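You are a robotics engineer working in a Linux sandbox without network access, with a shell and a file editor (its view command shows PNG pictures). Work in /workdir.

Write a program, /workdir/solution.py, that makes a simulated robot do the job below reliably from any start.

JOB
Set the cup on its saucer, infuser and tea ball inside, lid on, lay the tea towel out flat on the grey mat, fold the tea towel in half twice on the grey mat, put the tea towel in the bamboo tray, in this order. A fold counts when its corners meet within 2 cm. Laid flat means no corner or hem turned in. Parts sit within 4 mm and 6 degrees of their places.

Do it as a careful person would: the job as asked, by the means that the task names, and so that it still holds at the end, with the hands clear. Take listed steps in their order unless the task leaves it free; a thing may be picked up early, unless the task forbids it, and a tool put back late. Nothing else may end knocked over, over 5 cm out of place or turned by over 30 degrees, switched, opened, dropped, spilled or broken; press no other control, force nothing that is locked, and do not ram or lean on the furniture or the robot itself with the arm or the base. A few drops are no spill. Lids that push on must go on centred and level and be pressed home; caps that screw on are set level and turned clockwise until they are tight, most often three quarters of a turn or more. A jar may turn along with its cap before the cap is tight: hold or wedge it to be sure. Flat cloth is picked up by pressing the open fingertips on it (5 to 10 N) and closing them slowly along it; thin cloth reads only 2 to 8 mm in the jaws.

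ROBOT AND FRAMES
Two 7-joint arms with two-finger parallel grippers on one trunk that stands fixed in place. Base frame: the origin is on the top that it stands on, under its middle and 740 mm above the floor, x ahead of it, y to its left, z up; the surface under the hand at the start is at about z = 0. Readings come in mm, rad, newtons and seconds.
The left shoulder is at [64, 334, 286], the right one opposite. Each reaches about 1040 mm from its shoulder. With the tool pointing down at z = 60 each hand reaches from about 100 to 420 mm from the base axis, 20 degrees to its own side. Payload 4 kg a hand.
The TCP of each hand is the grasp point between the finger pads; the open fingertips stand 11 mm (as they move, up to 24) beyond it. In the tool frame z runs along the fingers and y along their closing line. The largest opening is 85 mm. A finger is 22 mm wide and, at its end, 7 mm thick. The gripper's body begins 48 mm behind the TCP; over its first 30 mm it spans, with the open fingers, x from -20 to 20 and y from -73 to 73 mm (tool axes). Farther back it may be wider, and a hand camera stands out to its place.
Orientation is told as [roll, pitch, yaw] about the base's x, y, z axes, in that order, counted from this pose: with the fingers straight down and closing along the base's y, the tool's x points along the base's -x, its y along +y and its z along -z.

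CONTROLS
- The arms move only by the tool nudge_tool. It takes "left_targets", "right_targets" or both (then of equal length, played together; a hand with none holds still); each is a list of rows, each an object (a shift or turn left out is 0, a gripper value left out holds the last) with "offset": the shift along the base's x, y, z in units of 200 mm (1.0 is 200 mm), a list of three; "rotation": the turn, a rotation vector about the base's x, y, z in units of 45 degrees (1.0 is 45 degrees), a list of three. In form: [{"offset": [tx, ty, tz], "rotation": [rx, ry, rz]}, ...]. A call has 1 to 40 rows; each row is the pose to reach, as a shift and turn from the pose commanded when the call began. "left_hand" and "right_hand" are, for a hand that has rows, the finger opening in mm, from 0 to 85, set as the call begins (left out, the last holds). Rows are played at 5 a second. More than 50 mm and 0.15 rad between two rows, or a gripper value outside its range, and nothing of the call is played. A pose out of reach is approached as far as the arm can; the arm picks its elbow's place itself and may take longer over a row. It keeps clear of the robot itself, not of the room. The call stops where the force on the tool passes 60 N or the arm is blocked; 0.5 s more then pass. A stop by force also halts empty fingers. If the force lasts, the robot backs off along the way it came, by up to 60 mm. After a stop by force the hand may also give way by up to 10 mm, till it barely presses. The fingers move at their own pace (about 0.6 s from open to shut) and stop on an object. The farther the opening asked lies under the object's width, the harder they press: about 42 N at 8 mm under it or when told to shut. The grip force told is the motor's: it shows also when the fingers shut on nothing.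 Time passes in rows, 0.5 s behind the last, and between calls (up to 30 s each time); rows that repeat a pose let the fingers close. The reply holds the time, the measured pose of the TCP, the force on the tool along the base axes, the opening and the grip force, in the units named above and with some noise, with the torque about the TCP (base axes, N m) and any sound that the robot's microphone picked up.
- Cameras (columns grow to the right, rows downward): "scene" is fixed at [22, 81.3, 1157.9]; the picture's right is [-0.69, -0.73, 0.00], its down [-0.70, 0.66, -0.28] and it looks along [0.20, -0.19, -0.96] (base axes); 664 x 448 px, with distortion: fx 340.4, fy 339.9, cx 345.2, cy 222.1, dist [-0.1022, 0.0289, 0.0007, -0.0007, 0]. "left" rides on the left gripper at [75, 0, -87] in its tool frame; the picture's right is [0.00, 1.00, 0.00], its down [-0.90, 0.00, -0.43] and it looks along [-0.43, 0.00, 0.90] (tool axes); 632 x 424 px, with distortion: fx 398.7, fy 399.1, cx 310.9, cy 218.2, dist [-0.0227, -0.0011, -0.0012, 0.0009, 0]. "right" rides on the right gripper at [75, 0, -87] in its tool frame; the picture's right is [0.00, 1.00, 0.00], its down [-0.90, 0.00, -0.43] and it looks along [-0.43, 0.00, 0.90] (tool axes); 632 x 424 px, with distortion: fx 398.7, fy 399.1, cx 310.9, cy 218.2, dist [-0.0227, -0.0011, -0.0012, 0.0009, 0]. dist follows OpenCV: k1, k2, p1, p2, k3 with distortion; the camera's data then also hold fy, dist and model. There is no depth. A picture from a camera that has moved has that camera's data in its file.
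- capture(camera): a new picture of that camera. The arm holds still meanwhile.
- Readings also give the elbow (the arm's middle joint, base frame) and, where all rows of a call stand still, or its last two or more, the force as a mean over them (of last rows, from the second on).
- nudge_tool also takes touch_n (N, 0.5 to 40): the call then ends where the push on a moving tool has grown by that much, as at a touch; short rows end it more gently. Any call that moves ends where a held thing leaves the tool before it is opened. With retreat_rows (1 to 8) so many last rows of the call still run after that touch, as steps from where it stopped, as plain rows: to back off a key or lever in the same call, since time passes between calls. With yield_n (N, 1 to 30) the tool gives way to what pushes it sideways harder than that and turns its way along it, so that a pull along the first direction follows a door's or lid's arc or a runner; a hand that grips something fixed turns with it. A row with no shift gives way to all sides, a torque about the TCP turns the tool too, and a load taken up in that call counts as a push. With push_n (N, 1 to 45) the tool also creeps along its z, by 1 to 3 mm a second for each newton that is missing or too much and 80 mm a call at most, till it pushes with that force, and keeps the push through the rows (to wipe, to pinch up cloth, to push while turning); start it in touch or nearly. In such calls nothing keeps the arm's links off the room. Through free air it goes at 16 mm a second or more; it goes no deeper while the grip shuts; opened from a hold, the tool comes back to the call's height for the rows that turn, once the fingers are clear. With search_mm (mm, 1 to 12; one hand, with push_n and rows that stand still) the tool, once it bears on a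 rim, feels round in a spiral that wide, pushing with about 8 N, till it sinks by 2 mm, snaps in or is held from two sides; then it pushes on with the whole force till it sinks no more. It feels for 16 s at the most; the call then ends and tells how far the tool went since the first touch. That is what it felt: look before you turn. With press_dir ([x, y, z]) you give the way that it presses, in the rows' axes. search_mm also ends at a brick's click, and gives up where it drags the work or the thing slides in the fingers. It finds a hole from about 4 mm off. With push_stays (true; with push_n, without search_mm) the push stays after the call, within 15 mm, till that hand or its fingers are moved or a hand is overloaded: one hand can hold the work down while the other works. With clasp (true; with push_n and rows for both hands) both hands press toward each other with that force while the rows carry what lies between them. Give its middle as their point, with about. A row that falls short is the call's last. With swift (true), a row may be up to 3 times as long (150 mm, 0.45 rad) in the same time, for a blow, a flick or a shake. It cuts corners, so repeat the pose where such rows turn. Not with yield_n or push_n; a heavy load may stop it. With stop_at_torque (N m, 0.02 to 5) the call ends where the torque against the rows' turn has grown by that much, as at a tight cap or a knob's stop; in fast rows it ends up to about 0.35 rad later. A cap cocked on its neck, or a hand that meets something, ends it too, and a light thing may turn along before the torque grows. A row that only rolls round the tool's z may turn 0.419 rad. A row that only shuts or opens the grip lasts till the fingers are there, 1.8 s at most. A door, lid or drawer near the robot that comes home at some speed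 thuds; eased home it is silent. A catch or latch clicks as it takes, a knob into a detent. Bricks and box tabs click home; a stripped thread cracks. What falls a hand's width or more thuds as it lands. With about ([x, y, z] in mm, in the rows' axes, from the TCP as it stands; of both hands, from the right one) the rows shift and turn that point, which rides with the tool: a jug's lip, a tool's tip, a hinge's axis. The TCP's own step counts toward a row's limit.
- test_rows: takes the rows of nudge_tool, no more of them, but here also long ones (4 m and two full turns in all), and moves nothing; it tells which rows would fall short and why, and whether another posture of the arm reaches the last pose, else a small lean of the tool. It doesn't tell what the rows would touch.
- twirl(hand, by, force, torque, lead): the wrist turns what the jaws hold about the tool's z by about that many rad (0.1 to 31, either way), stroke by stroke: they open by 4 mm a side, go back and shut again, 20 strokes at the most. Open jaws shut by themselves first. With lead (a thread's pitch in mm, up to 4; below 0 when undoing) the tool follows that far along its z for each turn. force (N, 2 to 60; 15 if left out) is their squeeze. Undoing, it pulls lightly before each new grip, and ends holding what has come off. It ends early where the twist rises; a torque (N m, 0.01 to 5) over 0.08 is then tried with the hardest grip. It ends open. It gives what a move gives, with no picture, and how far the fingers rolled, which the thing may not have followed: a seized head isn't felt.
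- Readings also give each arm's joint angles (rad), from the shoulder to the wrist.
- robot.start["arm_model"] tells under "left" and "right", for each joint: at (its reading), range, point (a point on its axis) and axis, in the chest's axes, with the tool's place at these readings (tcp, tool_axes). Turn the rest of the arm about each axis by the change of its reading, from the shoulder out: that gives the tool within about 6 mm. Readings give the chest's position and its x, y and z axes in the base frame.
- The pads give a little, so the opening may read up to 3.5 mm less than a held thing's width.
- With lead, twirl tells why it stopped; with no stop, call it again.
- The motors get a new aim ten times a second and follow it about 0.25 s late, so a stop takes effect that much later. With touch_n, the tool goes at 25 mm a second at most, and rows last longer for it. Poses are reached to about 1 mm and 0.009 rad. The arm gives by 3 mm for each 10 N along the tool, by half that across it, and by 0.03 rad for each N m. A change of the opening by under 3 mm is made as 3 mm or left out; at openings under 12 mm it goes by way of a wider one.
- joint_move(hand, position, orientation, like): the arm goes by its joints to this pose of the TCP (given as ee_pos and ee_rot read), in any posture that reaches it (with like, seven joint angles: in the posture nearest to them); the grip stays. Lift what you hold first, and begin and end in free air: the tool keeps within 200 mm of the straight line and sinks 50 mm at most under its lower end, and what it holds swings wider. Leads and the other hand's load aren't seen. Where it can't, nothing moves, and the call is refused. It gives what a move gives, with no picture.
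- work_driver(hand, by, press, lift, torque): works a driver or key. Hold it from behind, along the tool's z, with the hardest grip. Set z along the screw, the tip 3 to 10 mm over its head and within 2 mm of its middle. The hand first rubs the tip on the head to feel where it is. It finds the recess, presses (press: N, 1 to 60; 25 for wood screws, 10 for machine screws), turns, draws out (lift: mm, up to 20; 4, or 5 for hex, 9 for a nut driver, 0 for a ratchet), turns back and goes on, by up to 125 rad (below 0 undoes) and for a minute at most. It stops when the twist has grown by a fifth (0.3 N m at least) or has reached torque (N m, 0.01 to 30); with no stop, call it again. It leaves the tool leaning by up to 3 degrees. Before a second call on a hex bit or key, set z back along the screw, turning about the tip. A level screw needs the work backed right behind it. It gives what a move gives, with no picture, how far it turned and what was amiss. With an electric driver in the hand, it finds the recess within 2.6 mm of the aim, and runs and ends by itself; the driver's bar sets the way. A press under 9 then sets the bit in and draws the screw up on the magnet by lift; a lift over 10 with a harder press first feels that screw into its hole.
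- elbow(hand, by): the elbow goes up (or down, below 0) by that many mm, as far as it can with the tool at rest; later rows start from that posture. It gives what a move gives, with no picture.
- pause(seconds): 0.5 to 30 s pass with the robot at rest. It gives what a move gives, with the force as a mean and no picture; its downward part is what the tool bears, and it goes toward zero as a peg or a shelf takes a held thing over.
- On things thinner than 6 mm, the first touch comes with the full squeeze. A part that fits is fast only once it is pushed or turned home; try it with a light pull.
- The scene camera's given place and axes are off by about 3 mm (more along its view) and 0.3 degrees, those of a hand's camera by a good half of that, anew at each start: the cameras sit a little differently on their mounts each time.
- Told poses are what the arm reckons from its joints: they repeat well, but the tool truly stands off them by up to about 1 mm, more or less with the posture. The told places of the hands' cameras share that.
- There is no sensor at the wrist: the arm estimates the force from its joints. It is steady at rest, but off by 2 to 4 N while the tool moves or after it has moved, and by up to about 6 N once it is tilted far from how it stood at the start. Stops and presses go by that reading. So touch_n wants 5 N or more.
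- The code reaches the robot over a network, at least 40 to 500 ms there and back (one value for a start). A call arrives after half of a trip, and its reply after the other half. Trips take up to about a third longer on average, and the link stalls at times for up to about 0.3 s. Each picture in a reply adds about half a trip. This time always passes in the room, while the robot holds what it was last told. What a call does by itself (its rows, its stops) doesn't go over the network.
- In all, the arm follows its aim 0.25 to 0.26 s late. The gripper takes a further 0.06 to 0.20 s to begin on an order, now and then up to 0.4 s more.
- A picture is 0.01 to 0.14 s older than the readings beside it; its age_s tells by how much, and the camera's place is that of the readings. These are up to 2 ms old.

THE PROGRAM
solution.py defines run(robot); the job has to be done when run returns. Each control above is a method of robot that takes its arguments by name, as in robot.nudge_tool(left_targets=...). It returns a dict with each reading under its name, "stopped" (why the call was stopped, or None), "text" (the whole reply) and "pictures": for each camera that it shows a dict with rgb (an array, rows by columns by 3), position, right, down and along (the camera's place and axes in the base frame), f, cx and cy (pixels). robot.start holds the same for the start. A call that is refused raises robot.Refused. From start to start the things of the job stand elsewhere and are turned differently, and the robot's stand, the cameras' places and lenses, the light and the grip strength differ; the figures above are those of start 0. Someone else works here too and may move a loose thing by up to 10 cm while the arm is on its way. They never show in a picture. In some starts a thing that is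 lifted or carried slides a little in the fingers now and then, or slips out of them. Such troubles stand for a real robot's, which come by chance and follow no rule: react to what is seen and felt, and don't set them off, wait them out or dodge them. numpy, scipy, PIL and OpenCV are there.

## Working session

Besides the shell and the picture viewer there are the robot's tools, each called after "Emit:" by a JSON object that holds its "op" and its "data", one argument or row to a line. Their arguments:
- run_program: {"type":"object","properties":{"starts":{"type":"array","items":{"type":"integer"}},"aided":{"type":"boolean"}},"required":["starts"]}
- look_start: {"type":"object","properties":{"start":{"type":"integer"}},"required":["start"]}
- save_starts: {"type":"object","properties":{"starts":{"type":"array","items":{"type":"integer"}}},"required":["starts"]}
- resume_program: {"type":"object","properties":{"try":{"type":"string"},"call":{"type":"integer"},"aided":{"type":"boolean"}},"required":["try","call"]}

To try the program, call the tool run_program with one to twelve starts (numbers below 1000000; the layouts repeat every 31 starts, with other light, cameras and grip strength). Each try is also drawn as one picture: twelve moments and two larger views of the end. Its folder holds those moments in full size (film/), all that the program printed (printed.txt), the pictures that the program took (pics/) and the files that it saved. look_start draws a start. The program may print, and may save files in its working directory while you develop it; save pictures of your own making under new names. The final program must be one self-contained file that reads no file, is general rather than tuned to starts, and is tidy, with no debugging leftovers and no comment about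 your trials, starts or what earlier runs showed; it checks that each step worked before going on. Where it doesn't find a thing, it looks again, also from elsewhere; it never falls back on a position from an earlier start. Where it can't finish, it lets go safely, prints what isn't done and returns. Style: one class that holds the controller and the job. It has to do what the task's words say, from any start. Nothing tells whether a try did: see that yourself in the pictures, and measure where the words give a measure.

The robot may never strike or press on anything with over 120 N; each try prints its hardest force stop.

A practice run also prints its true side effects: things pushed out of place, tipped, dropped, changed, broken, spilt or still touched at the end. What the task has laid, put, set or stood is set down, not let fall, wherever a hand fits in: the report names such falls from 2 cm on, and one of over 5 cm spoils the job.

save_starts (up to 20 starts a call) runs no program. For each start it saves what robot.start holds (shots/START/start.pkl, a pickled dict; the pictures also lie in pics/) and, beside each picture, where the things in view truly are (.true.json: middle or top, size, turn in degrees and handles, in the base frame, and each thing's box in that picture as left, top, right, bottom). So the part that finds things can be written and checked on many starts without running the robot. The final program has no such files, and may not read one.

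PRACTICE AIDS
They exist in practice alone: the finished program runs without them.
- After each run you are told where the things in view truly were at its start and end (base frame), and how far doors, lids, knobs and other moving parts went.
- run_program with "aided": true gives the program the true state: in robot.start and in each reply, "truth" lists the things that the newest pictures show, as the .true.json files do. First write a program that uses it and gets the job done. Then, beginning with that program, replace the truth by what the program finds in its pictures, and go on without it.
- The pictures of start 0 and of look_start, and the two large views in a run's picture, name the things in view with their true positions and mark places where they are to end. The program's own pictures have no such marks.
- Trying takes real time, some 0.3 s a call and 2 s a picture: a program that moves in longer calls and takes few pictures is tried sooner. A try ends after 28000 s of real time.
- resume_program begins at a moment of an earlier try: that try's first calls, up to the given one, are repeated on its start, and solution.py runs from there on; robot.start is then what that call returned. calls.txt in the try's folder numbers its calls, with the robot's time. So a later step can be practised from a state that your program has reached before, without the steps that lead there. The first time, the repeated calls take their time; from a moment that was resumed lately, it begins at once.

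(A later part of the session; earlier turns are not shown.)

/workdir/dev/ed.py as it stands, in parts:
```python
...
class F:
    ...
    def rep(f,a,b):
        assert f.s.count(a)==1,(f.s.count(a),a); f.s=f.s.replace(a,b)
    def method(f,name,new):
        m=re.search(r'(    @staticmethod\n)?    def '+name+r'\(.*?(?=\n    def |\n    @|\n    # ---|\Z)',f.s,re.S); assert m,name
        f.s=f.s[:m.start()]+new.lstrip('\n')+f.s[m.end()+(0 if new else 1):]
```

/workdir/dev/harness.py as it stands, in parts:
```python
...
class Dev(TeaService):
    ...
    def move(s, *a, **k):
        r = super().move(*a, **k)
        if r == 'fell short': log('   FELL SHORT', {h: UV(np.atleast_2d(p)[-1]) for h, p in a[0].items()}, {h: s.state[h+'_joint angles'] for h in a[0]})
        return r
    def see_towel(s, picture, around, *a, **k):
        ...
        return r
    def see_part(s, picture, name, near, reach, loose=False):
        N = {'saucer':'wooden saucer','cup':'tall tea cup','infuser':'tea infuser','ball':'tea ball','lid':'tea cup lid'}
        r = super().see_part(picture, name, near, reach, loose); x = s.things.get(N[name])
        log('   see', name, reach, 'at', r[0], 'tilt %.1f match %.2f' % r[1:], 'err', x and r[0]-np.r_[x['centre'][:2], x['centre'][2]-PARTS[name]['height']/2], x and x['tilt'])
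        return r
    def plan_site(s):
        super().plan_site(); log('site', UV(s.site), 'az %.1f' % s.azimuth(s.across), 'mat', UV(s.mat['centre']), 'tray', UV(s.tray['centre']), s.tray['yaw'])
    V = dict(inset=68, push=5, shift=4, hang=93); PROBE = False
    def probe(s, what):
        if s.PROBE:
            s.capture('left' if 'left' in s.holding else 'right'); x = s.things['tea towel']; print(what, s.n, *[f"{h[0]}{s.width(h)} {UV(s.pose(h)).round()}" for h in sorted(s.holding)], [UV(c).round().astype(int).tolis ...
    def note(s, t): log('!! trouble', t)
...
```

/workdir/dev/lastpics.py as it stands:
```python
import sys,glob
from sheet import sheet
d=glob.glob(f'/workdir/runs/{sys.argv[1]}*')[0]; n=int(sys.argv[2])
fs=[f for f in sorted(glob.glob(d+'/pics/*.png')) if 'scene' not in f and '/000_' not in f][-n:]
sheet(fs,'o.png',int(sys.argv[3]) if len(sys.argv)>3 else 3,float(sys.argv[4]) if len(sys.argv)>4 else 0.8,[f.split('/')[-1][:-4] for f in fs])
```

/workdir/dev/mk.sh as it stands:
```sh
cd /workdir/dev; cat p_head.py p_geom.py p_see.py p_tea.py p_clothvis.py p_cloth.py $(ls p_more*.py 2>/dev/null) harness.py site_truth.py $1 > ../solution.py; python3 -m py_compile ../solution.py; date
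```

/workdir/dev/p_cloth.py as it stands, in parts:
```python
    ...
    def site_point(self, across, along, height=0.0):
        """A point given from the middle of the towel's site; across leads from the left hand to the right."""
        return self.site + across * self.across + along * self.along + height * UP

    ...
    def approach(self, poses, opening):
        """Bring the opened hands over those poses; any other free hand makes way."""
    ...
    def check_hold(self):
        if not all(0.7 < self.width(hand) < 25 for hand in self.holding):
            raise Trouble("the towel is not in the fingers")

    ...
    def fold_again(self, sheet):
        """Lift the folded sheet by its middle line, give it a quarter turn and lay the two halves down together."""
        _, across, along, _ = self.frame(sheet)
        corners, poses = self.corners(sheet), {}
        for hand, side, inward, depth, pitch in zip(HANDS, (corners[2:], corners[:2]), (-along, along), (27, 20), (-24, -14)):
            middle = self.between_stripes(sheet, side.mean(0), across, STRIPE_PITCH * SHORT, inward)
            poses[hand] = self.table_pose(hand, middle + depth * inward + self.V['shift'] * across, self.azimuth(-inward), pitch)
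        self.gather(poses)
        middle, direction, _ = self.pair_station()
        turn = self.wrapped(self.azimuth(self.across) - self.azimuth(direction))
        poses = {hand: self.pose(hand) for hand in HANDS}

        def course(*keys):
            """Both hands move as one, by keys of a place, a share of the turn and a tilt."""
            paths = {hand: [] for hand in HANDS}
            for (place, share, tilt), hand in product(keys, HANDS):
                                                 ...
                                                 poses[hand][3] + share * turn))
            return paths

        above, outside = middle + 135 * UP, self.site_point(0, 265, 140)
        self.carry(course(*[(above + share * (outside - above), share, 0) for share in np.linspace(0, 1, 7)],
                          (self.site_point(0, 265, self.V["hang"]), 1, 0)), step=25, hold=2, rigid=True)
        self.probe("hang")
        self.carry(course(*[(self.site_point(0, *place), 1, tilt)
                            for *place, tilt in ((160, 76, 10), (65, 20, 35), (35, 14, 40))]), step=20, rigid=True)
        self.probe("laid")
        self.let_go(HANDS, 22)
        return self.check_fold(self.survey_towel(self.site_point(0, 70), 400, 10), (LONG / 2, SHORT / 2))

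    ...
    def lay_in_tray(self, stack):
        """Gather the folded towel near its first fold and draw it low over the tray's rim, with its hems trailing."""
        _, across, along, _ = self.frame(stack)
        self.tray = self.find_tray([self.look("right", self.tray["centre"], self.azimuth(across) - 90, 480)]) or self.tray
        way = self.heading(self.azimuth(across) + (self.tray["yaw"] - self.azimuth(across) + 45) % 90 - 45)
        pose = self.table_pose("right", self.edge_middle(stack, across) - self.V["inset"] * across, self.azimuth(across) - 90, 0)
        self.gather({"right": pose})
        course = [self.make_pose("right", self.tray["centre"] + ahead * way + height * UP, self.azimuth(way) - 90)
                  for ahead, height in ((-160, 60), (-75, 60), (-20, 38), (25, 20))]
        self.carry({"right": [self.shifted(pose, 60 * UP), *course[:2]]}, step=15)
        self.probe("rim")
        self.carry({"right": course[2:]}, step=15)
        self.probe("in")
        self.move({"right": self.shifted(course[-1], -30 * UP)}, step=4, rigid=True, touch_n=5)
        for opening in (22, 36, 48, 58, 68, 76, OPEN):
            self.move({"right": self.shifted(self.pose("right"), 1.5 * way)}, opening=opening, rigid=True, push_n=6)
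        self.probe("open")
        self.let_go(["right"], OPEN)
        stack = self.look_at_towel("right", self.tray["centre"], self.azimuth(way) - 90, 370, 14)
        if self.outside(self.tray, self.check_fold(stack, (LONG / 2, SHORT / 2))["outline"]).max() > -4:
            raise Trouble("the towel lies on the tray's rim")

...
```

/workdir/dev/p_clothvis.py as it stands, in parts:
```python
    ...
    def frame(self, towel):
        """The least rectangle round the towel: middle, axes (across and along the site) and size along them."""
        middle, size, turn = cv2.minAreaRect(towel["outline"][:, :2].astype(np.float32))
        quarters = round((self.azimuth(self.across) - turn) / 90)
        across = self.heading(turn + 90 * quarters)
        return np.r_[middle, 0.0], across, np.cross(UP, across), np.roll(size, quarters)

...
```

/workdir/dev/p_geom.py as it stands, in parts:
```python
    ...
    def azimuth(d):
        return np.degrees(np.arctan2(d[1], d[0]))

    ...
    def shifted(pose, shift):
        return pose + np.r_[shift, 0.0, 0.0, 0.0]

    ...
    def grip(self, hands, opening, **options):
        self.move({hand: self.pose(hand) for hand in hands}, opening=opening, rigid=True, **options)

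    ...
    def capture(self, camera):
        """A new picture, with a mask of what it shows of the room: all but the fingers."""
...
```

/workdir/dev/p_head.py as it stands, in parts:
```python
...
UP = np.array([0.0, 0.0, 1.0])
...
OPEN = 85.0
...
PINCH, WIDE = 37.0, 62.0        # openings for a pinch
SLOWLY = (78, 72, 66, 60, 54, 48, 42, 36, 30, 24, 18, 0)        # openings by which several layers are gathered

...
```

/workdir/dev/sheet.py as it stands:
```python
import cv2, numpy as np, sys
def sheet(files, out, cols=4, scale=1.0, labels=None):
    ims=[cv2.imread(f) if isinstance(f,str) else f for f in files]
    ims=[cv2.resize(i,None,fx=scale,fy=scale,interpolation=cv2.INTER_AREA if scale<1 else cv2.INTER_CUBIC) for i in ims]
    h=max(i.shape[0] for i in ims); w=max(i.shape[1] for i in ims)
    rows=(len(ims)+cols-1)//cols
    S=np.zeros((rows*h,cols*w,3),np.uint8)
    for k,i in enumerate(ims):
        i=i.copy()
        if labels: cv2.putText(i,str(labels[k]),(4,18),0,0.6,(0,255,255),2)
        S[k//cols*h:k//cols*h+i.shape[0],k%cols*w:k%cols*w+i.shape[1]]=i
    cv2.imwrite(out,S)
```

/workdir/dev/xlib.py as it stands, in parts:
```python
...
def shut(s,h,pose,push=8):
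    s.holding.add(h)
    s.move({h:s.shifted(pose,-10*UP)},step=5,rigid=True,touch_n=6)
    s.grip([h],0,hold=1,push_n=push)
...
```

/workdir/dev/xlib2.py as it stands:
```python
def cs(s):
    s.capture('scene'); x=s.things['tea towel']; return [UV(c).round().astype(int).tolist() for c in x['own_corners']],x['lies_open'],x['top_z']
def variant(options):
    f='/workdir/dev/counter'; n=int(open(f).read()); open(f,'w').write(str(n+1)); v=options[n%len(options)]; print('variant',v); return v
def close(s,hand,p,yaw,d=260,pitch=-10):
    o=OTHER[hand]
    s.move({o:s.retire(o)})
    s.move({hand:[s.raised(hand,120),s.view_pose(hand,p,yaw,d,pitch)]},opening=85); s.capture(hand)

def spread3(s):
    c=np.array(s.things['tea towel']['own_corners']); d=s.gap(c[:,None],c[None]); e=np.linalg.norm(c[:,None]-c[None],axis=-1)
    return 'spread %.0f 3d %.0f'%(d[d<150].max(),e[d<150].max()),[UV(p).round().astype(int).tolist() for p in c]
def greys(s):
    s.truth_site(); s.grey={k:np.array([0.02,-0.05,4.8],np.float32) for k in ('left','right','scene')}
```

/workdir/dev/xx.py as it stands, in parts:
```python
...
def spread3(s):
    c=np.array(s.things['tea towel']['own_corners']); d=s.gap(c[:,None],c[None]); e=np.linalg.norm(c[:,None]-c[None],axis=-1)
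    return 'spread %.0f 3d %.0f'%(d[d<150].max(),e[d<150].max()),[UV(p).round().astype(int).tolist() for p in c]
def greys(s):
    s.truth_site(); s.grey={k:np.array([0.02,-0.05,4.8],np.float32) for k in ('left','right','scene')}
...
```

View /workdir/dev/o.png

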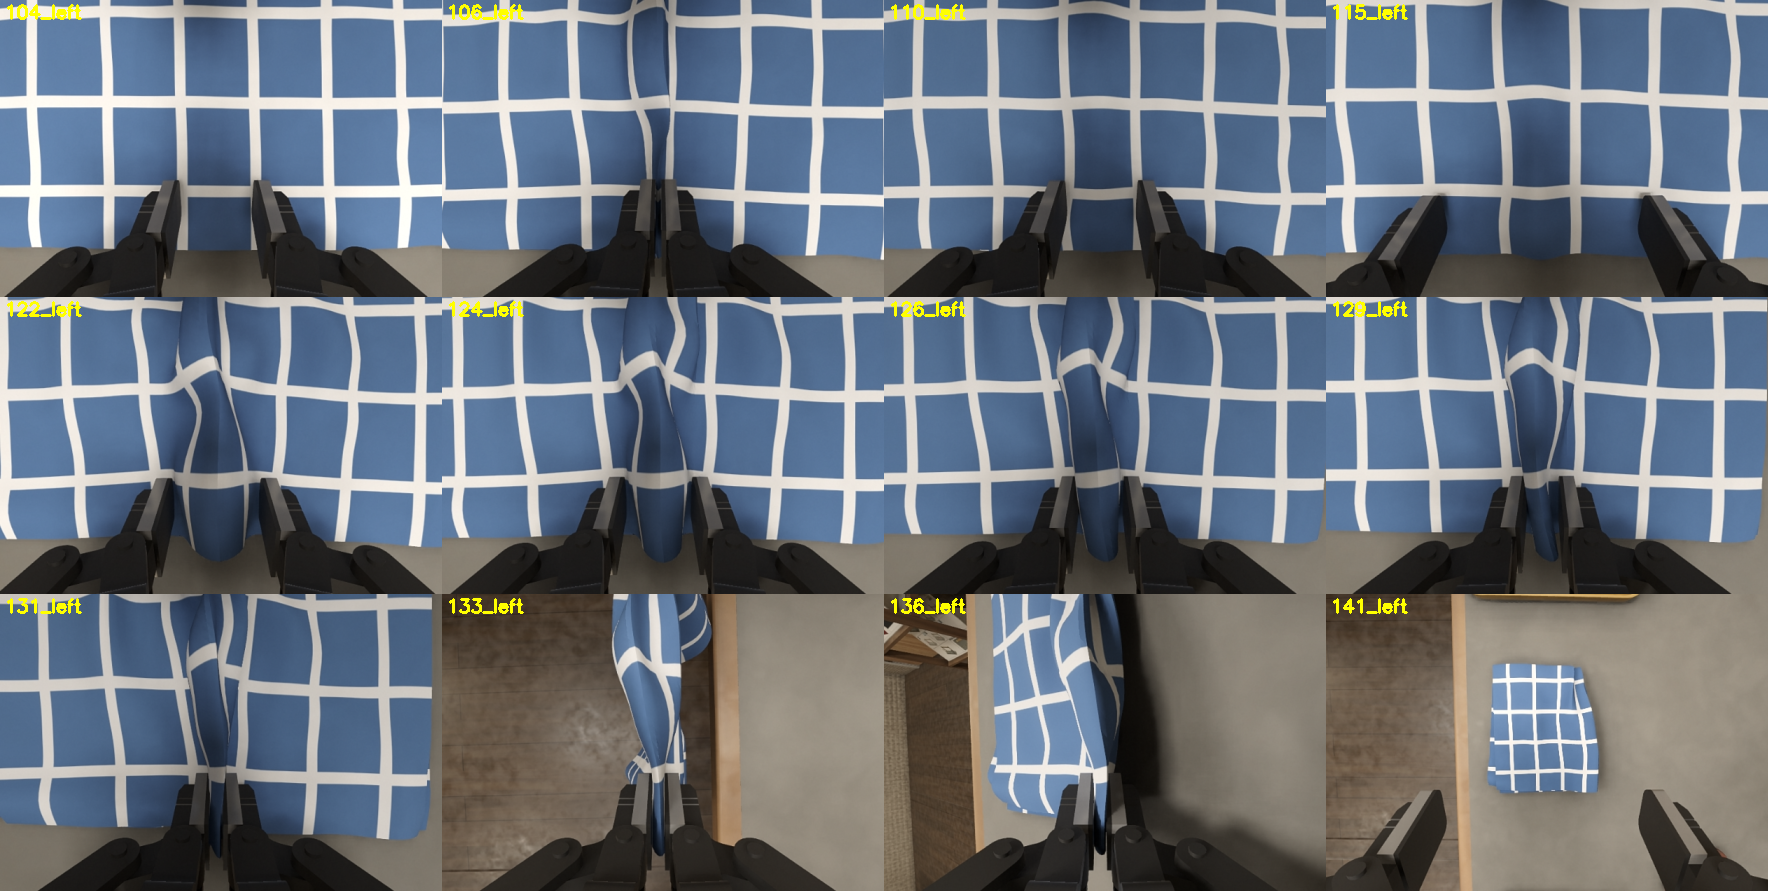

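```bash
cd /workdir/dev; cat > e.py <<'E'
from ed import F
with F('p_head.py') as f:
    f.rep("SLOWLY = (78, 72, 66, 60, 54, 48, 42, 36, 30, 24, 18, 0) ","SLOWLY = (76, 67, 58, 49, 40, 31, 22, 14, 0) ")
with F('p_cloth.py') as f:
    f.method('gather','''
    def press(self, poses):
        """Set the fingertips on the cloth, one hand after the other."""
        for hand, pose in poses.items():
            self.holding.add(hand)
            self.move({hand: self.shifted(pose, -25 * UP)}, step=5, rigid=True, touch_n=5)

    def gather(self, poses, shift):
        """Take all layers of the folded towel, in a ridge that the wide-open fingers raise as they shut.

        A small pinch first creases the top layer: a round ridge would prop the jaws apart. The ridge is then
        gathered from a place that is shifted by so much.
        """
        self.approach(poses, 34)
        self.press(poses)
        for opening in (0, 16, 34):
            self.grip(poses, opening, push_n=6)
        self.move({hand: self.shifted(self.pose(hand), 12 * UP) for hand in poses}, rigid=True)
        poses = {hand: self.shifted(pose, shift) for hand, pose in poses.items()}
        self.move({hand: self.shifted(pose, 6 * UP) for hand, pose in poses.items()}, opening=OPEN, rigid=True)
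        self.press(poses)
        for opening in SLOWLY:
            self.grip(poses, opening, push_n=self.V["push"])
            if opening in (40, 0): self.probe(opening)
        self.check_hold()
''')
    f.rep("middle + depth * inward + self.V['shift'] * across, self.azimuth(-inward), pitch)\n        self.gather(poses)","middle + depth * inward + 2 * across, self.azimuth(-inward), pitch)\n        self.gather(poses, self.V['shift'] * across)")
    f.rep('self.gather({"right": pose})','self.gather({"right": pose}, 0 * UP)')
    f.rep("((160, 76, 10), (65, 20, 35), (35, 14, 40))","((160, 76, 10), (75, 20, 35), (50, 14, 40))")
    f.rep("self.site_point(0, 70), 400, 10)","self.site_point(0, 85), 400, 10)")
with F('harness.py') as f:
    f.rep("V = dict(inset=68, push=5, shift=4, hang=93)","V = dict(inset=73, push=5, shift=5, hang=103)")
E
python3 e.py
cat > xg.py <<'E'
def experiment(s):
    greys(s); s.PROBE=True
    t=s.see_towel(s.capture('left'),s.site_point(0,85),6)
    t=s.fold_again(t); print(s.n,spread3(s),s.frame(t)[3])
    try: s.lay_in_tray(t)
    except Trouble as e: print(e)
    print(s.n,spread3(s))
E
cat xlib2.py xg.py > xx.py; bash mk.sh xx.py
```

```text
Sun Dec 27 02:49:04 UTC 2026
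```

Emit:
{"op": "resume_program", "data": {
  "try": "061_start1",
  "call": 71,
  "aided": true
}}

```text
start 1: the program ran to its end; ended at 241 s after 33 calls; force stops 0; side effects: none; picture: runs/126_start1/film.png
truly, at the start (base frame, mm): wooden saucer middle [117.0, -133.0, 8.0], turned -60.0 degrees; tall tea cup middle [160.0, 39.0, 39.0], turned 42.0 degrees; tea infuser middle [99.0, 108.0, 29.0], turned 42.0 degrees; tea ball middle [170.0, 171.0, 16.0], turned 42.0 degrees; tea cup lid middle [231.0, 103.0, 19.0], turned 42.0 degrees; tea towel middle [531.0, -667.0, 18.0], its own corners [[549.0, -780.0, 1.0], [497.0, -696.0, 3.0], [507.0, -511.0, 1.0], [498.0, -713.0, 6.0]], 20% lying open; grey mat top [300.0, -223.0, 0.0], turned 135.0 degrees; towel basket top [629.0, -344.0, 4.0], turned 134.0 degrees; bamboo tray middle [629.0, -344.0, 14.0], turned 134.0 degrees
truly, at the end (base frame, mm): wooden saucer middle [117.0, -133.0, 8.0], turned -60.0 degrees; tall tea cup middle [160.0, 39.0, 39.0], turned 42.0 degrees; tea infuser middle [99.0, 108.0, 29.0], turned 42.0 degrees; tea ball middle [170.0, 171.0, 16.0], turned 42.0 degrees; tea towel middle [452.0, -127.0, 6.0], its own corners [[418.0, -15.0, 6.0], [423.0, -20.0, 7.0], [521.0, -37.0, 1.0], [525.0, -40.0, 2.0]], 29% lying open; grey mat top [300.0, -223.0, 0.0], turned 135.0 degrees; towel basket top [629.0, -344.0, 4.0], turned 134.0 degrees; bamboo tray middle [629.0, -344.0, 14.0], turned 134.0 degrees; black tray middle [164.0, 103.0, 7.0], turned 132.0 degrees
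40 19 l40.3 [402. 262.   5.] r40.8 [405. 133.   2.] [[281, 292, 1], [521, 285, 1], [532, 280, 1], [283, 291, 1]]
0 24 l10.9 [402. 263.   7.] r4.5 [404. 131.   4.] [[291, 288, 2], [509, 279, 1], [521, 274, 1], [293, 287, 1]]
hang 26 l2.9 [329. 394. 100.] r4.0 [462. 393.  99.] [[312, 394, -10], [317, 402, -9], [392, 397, -64], [397, 388, -67]]
laid 28 l2.9 [330. 178.  14.] r4.5 [463. 179.  13.] [[306, 285, 6], [313, 285, 7], [395, 342, 1], [400, 343, 2]]
EXC ^^^^^^^^^^^^^^^^^^^^^^^^^^^^^^^^^^^^^^^^
  File "solution.py", line 1372, in check_fold
    return super().check_fold(t, w)
           ~~~~~~~~~~~~~~~~~~^^^^^^
  File "solution.py", line 1193, in check_fold
    raise Trouble("the fold came out crooked")
<run_path>.Trouble: the fold came out crooked
```

```bash
cd /workdir/dev; python3 lastpics.py 126 12 4 0.7
```

```text
(no output)
```

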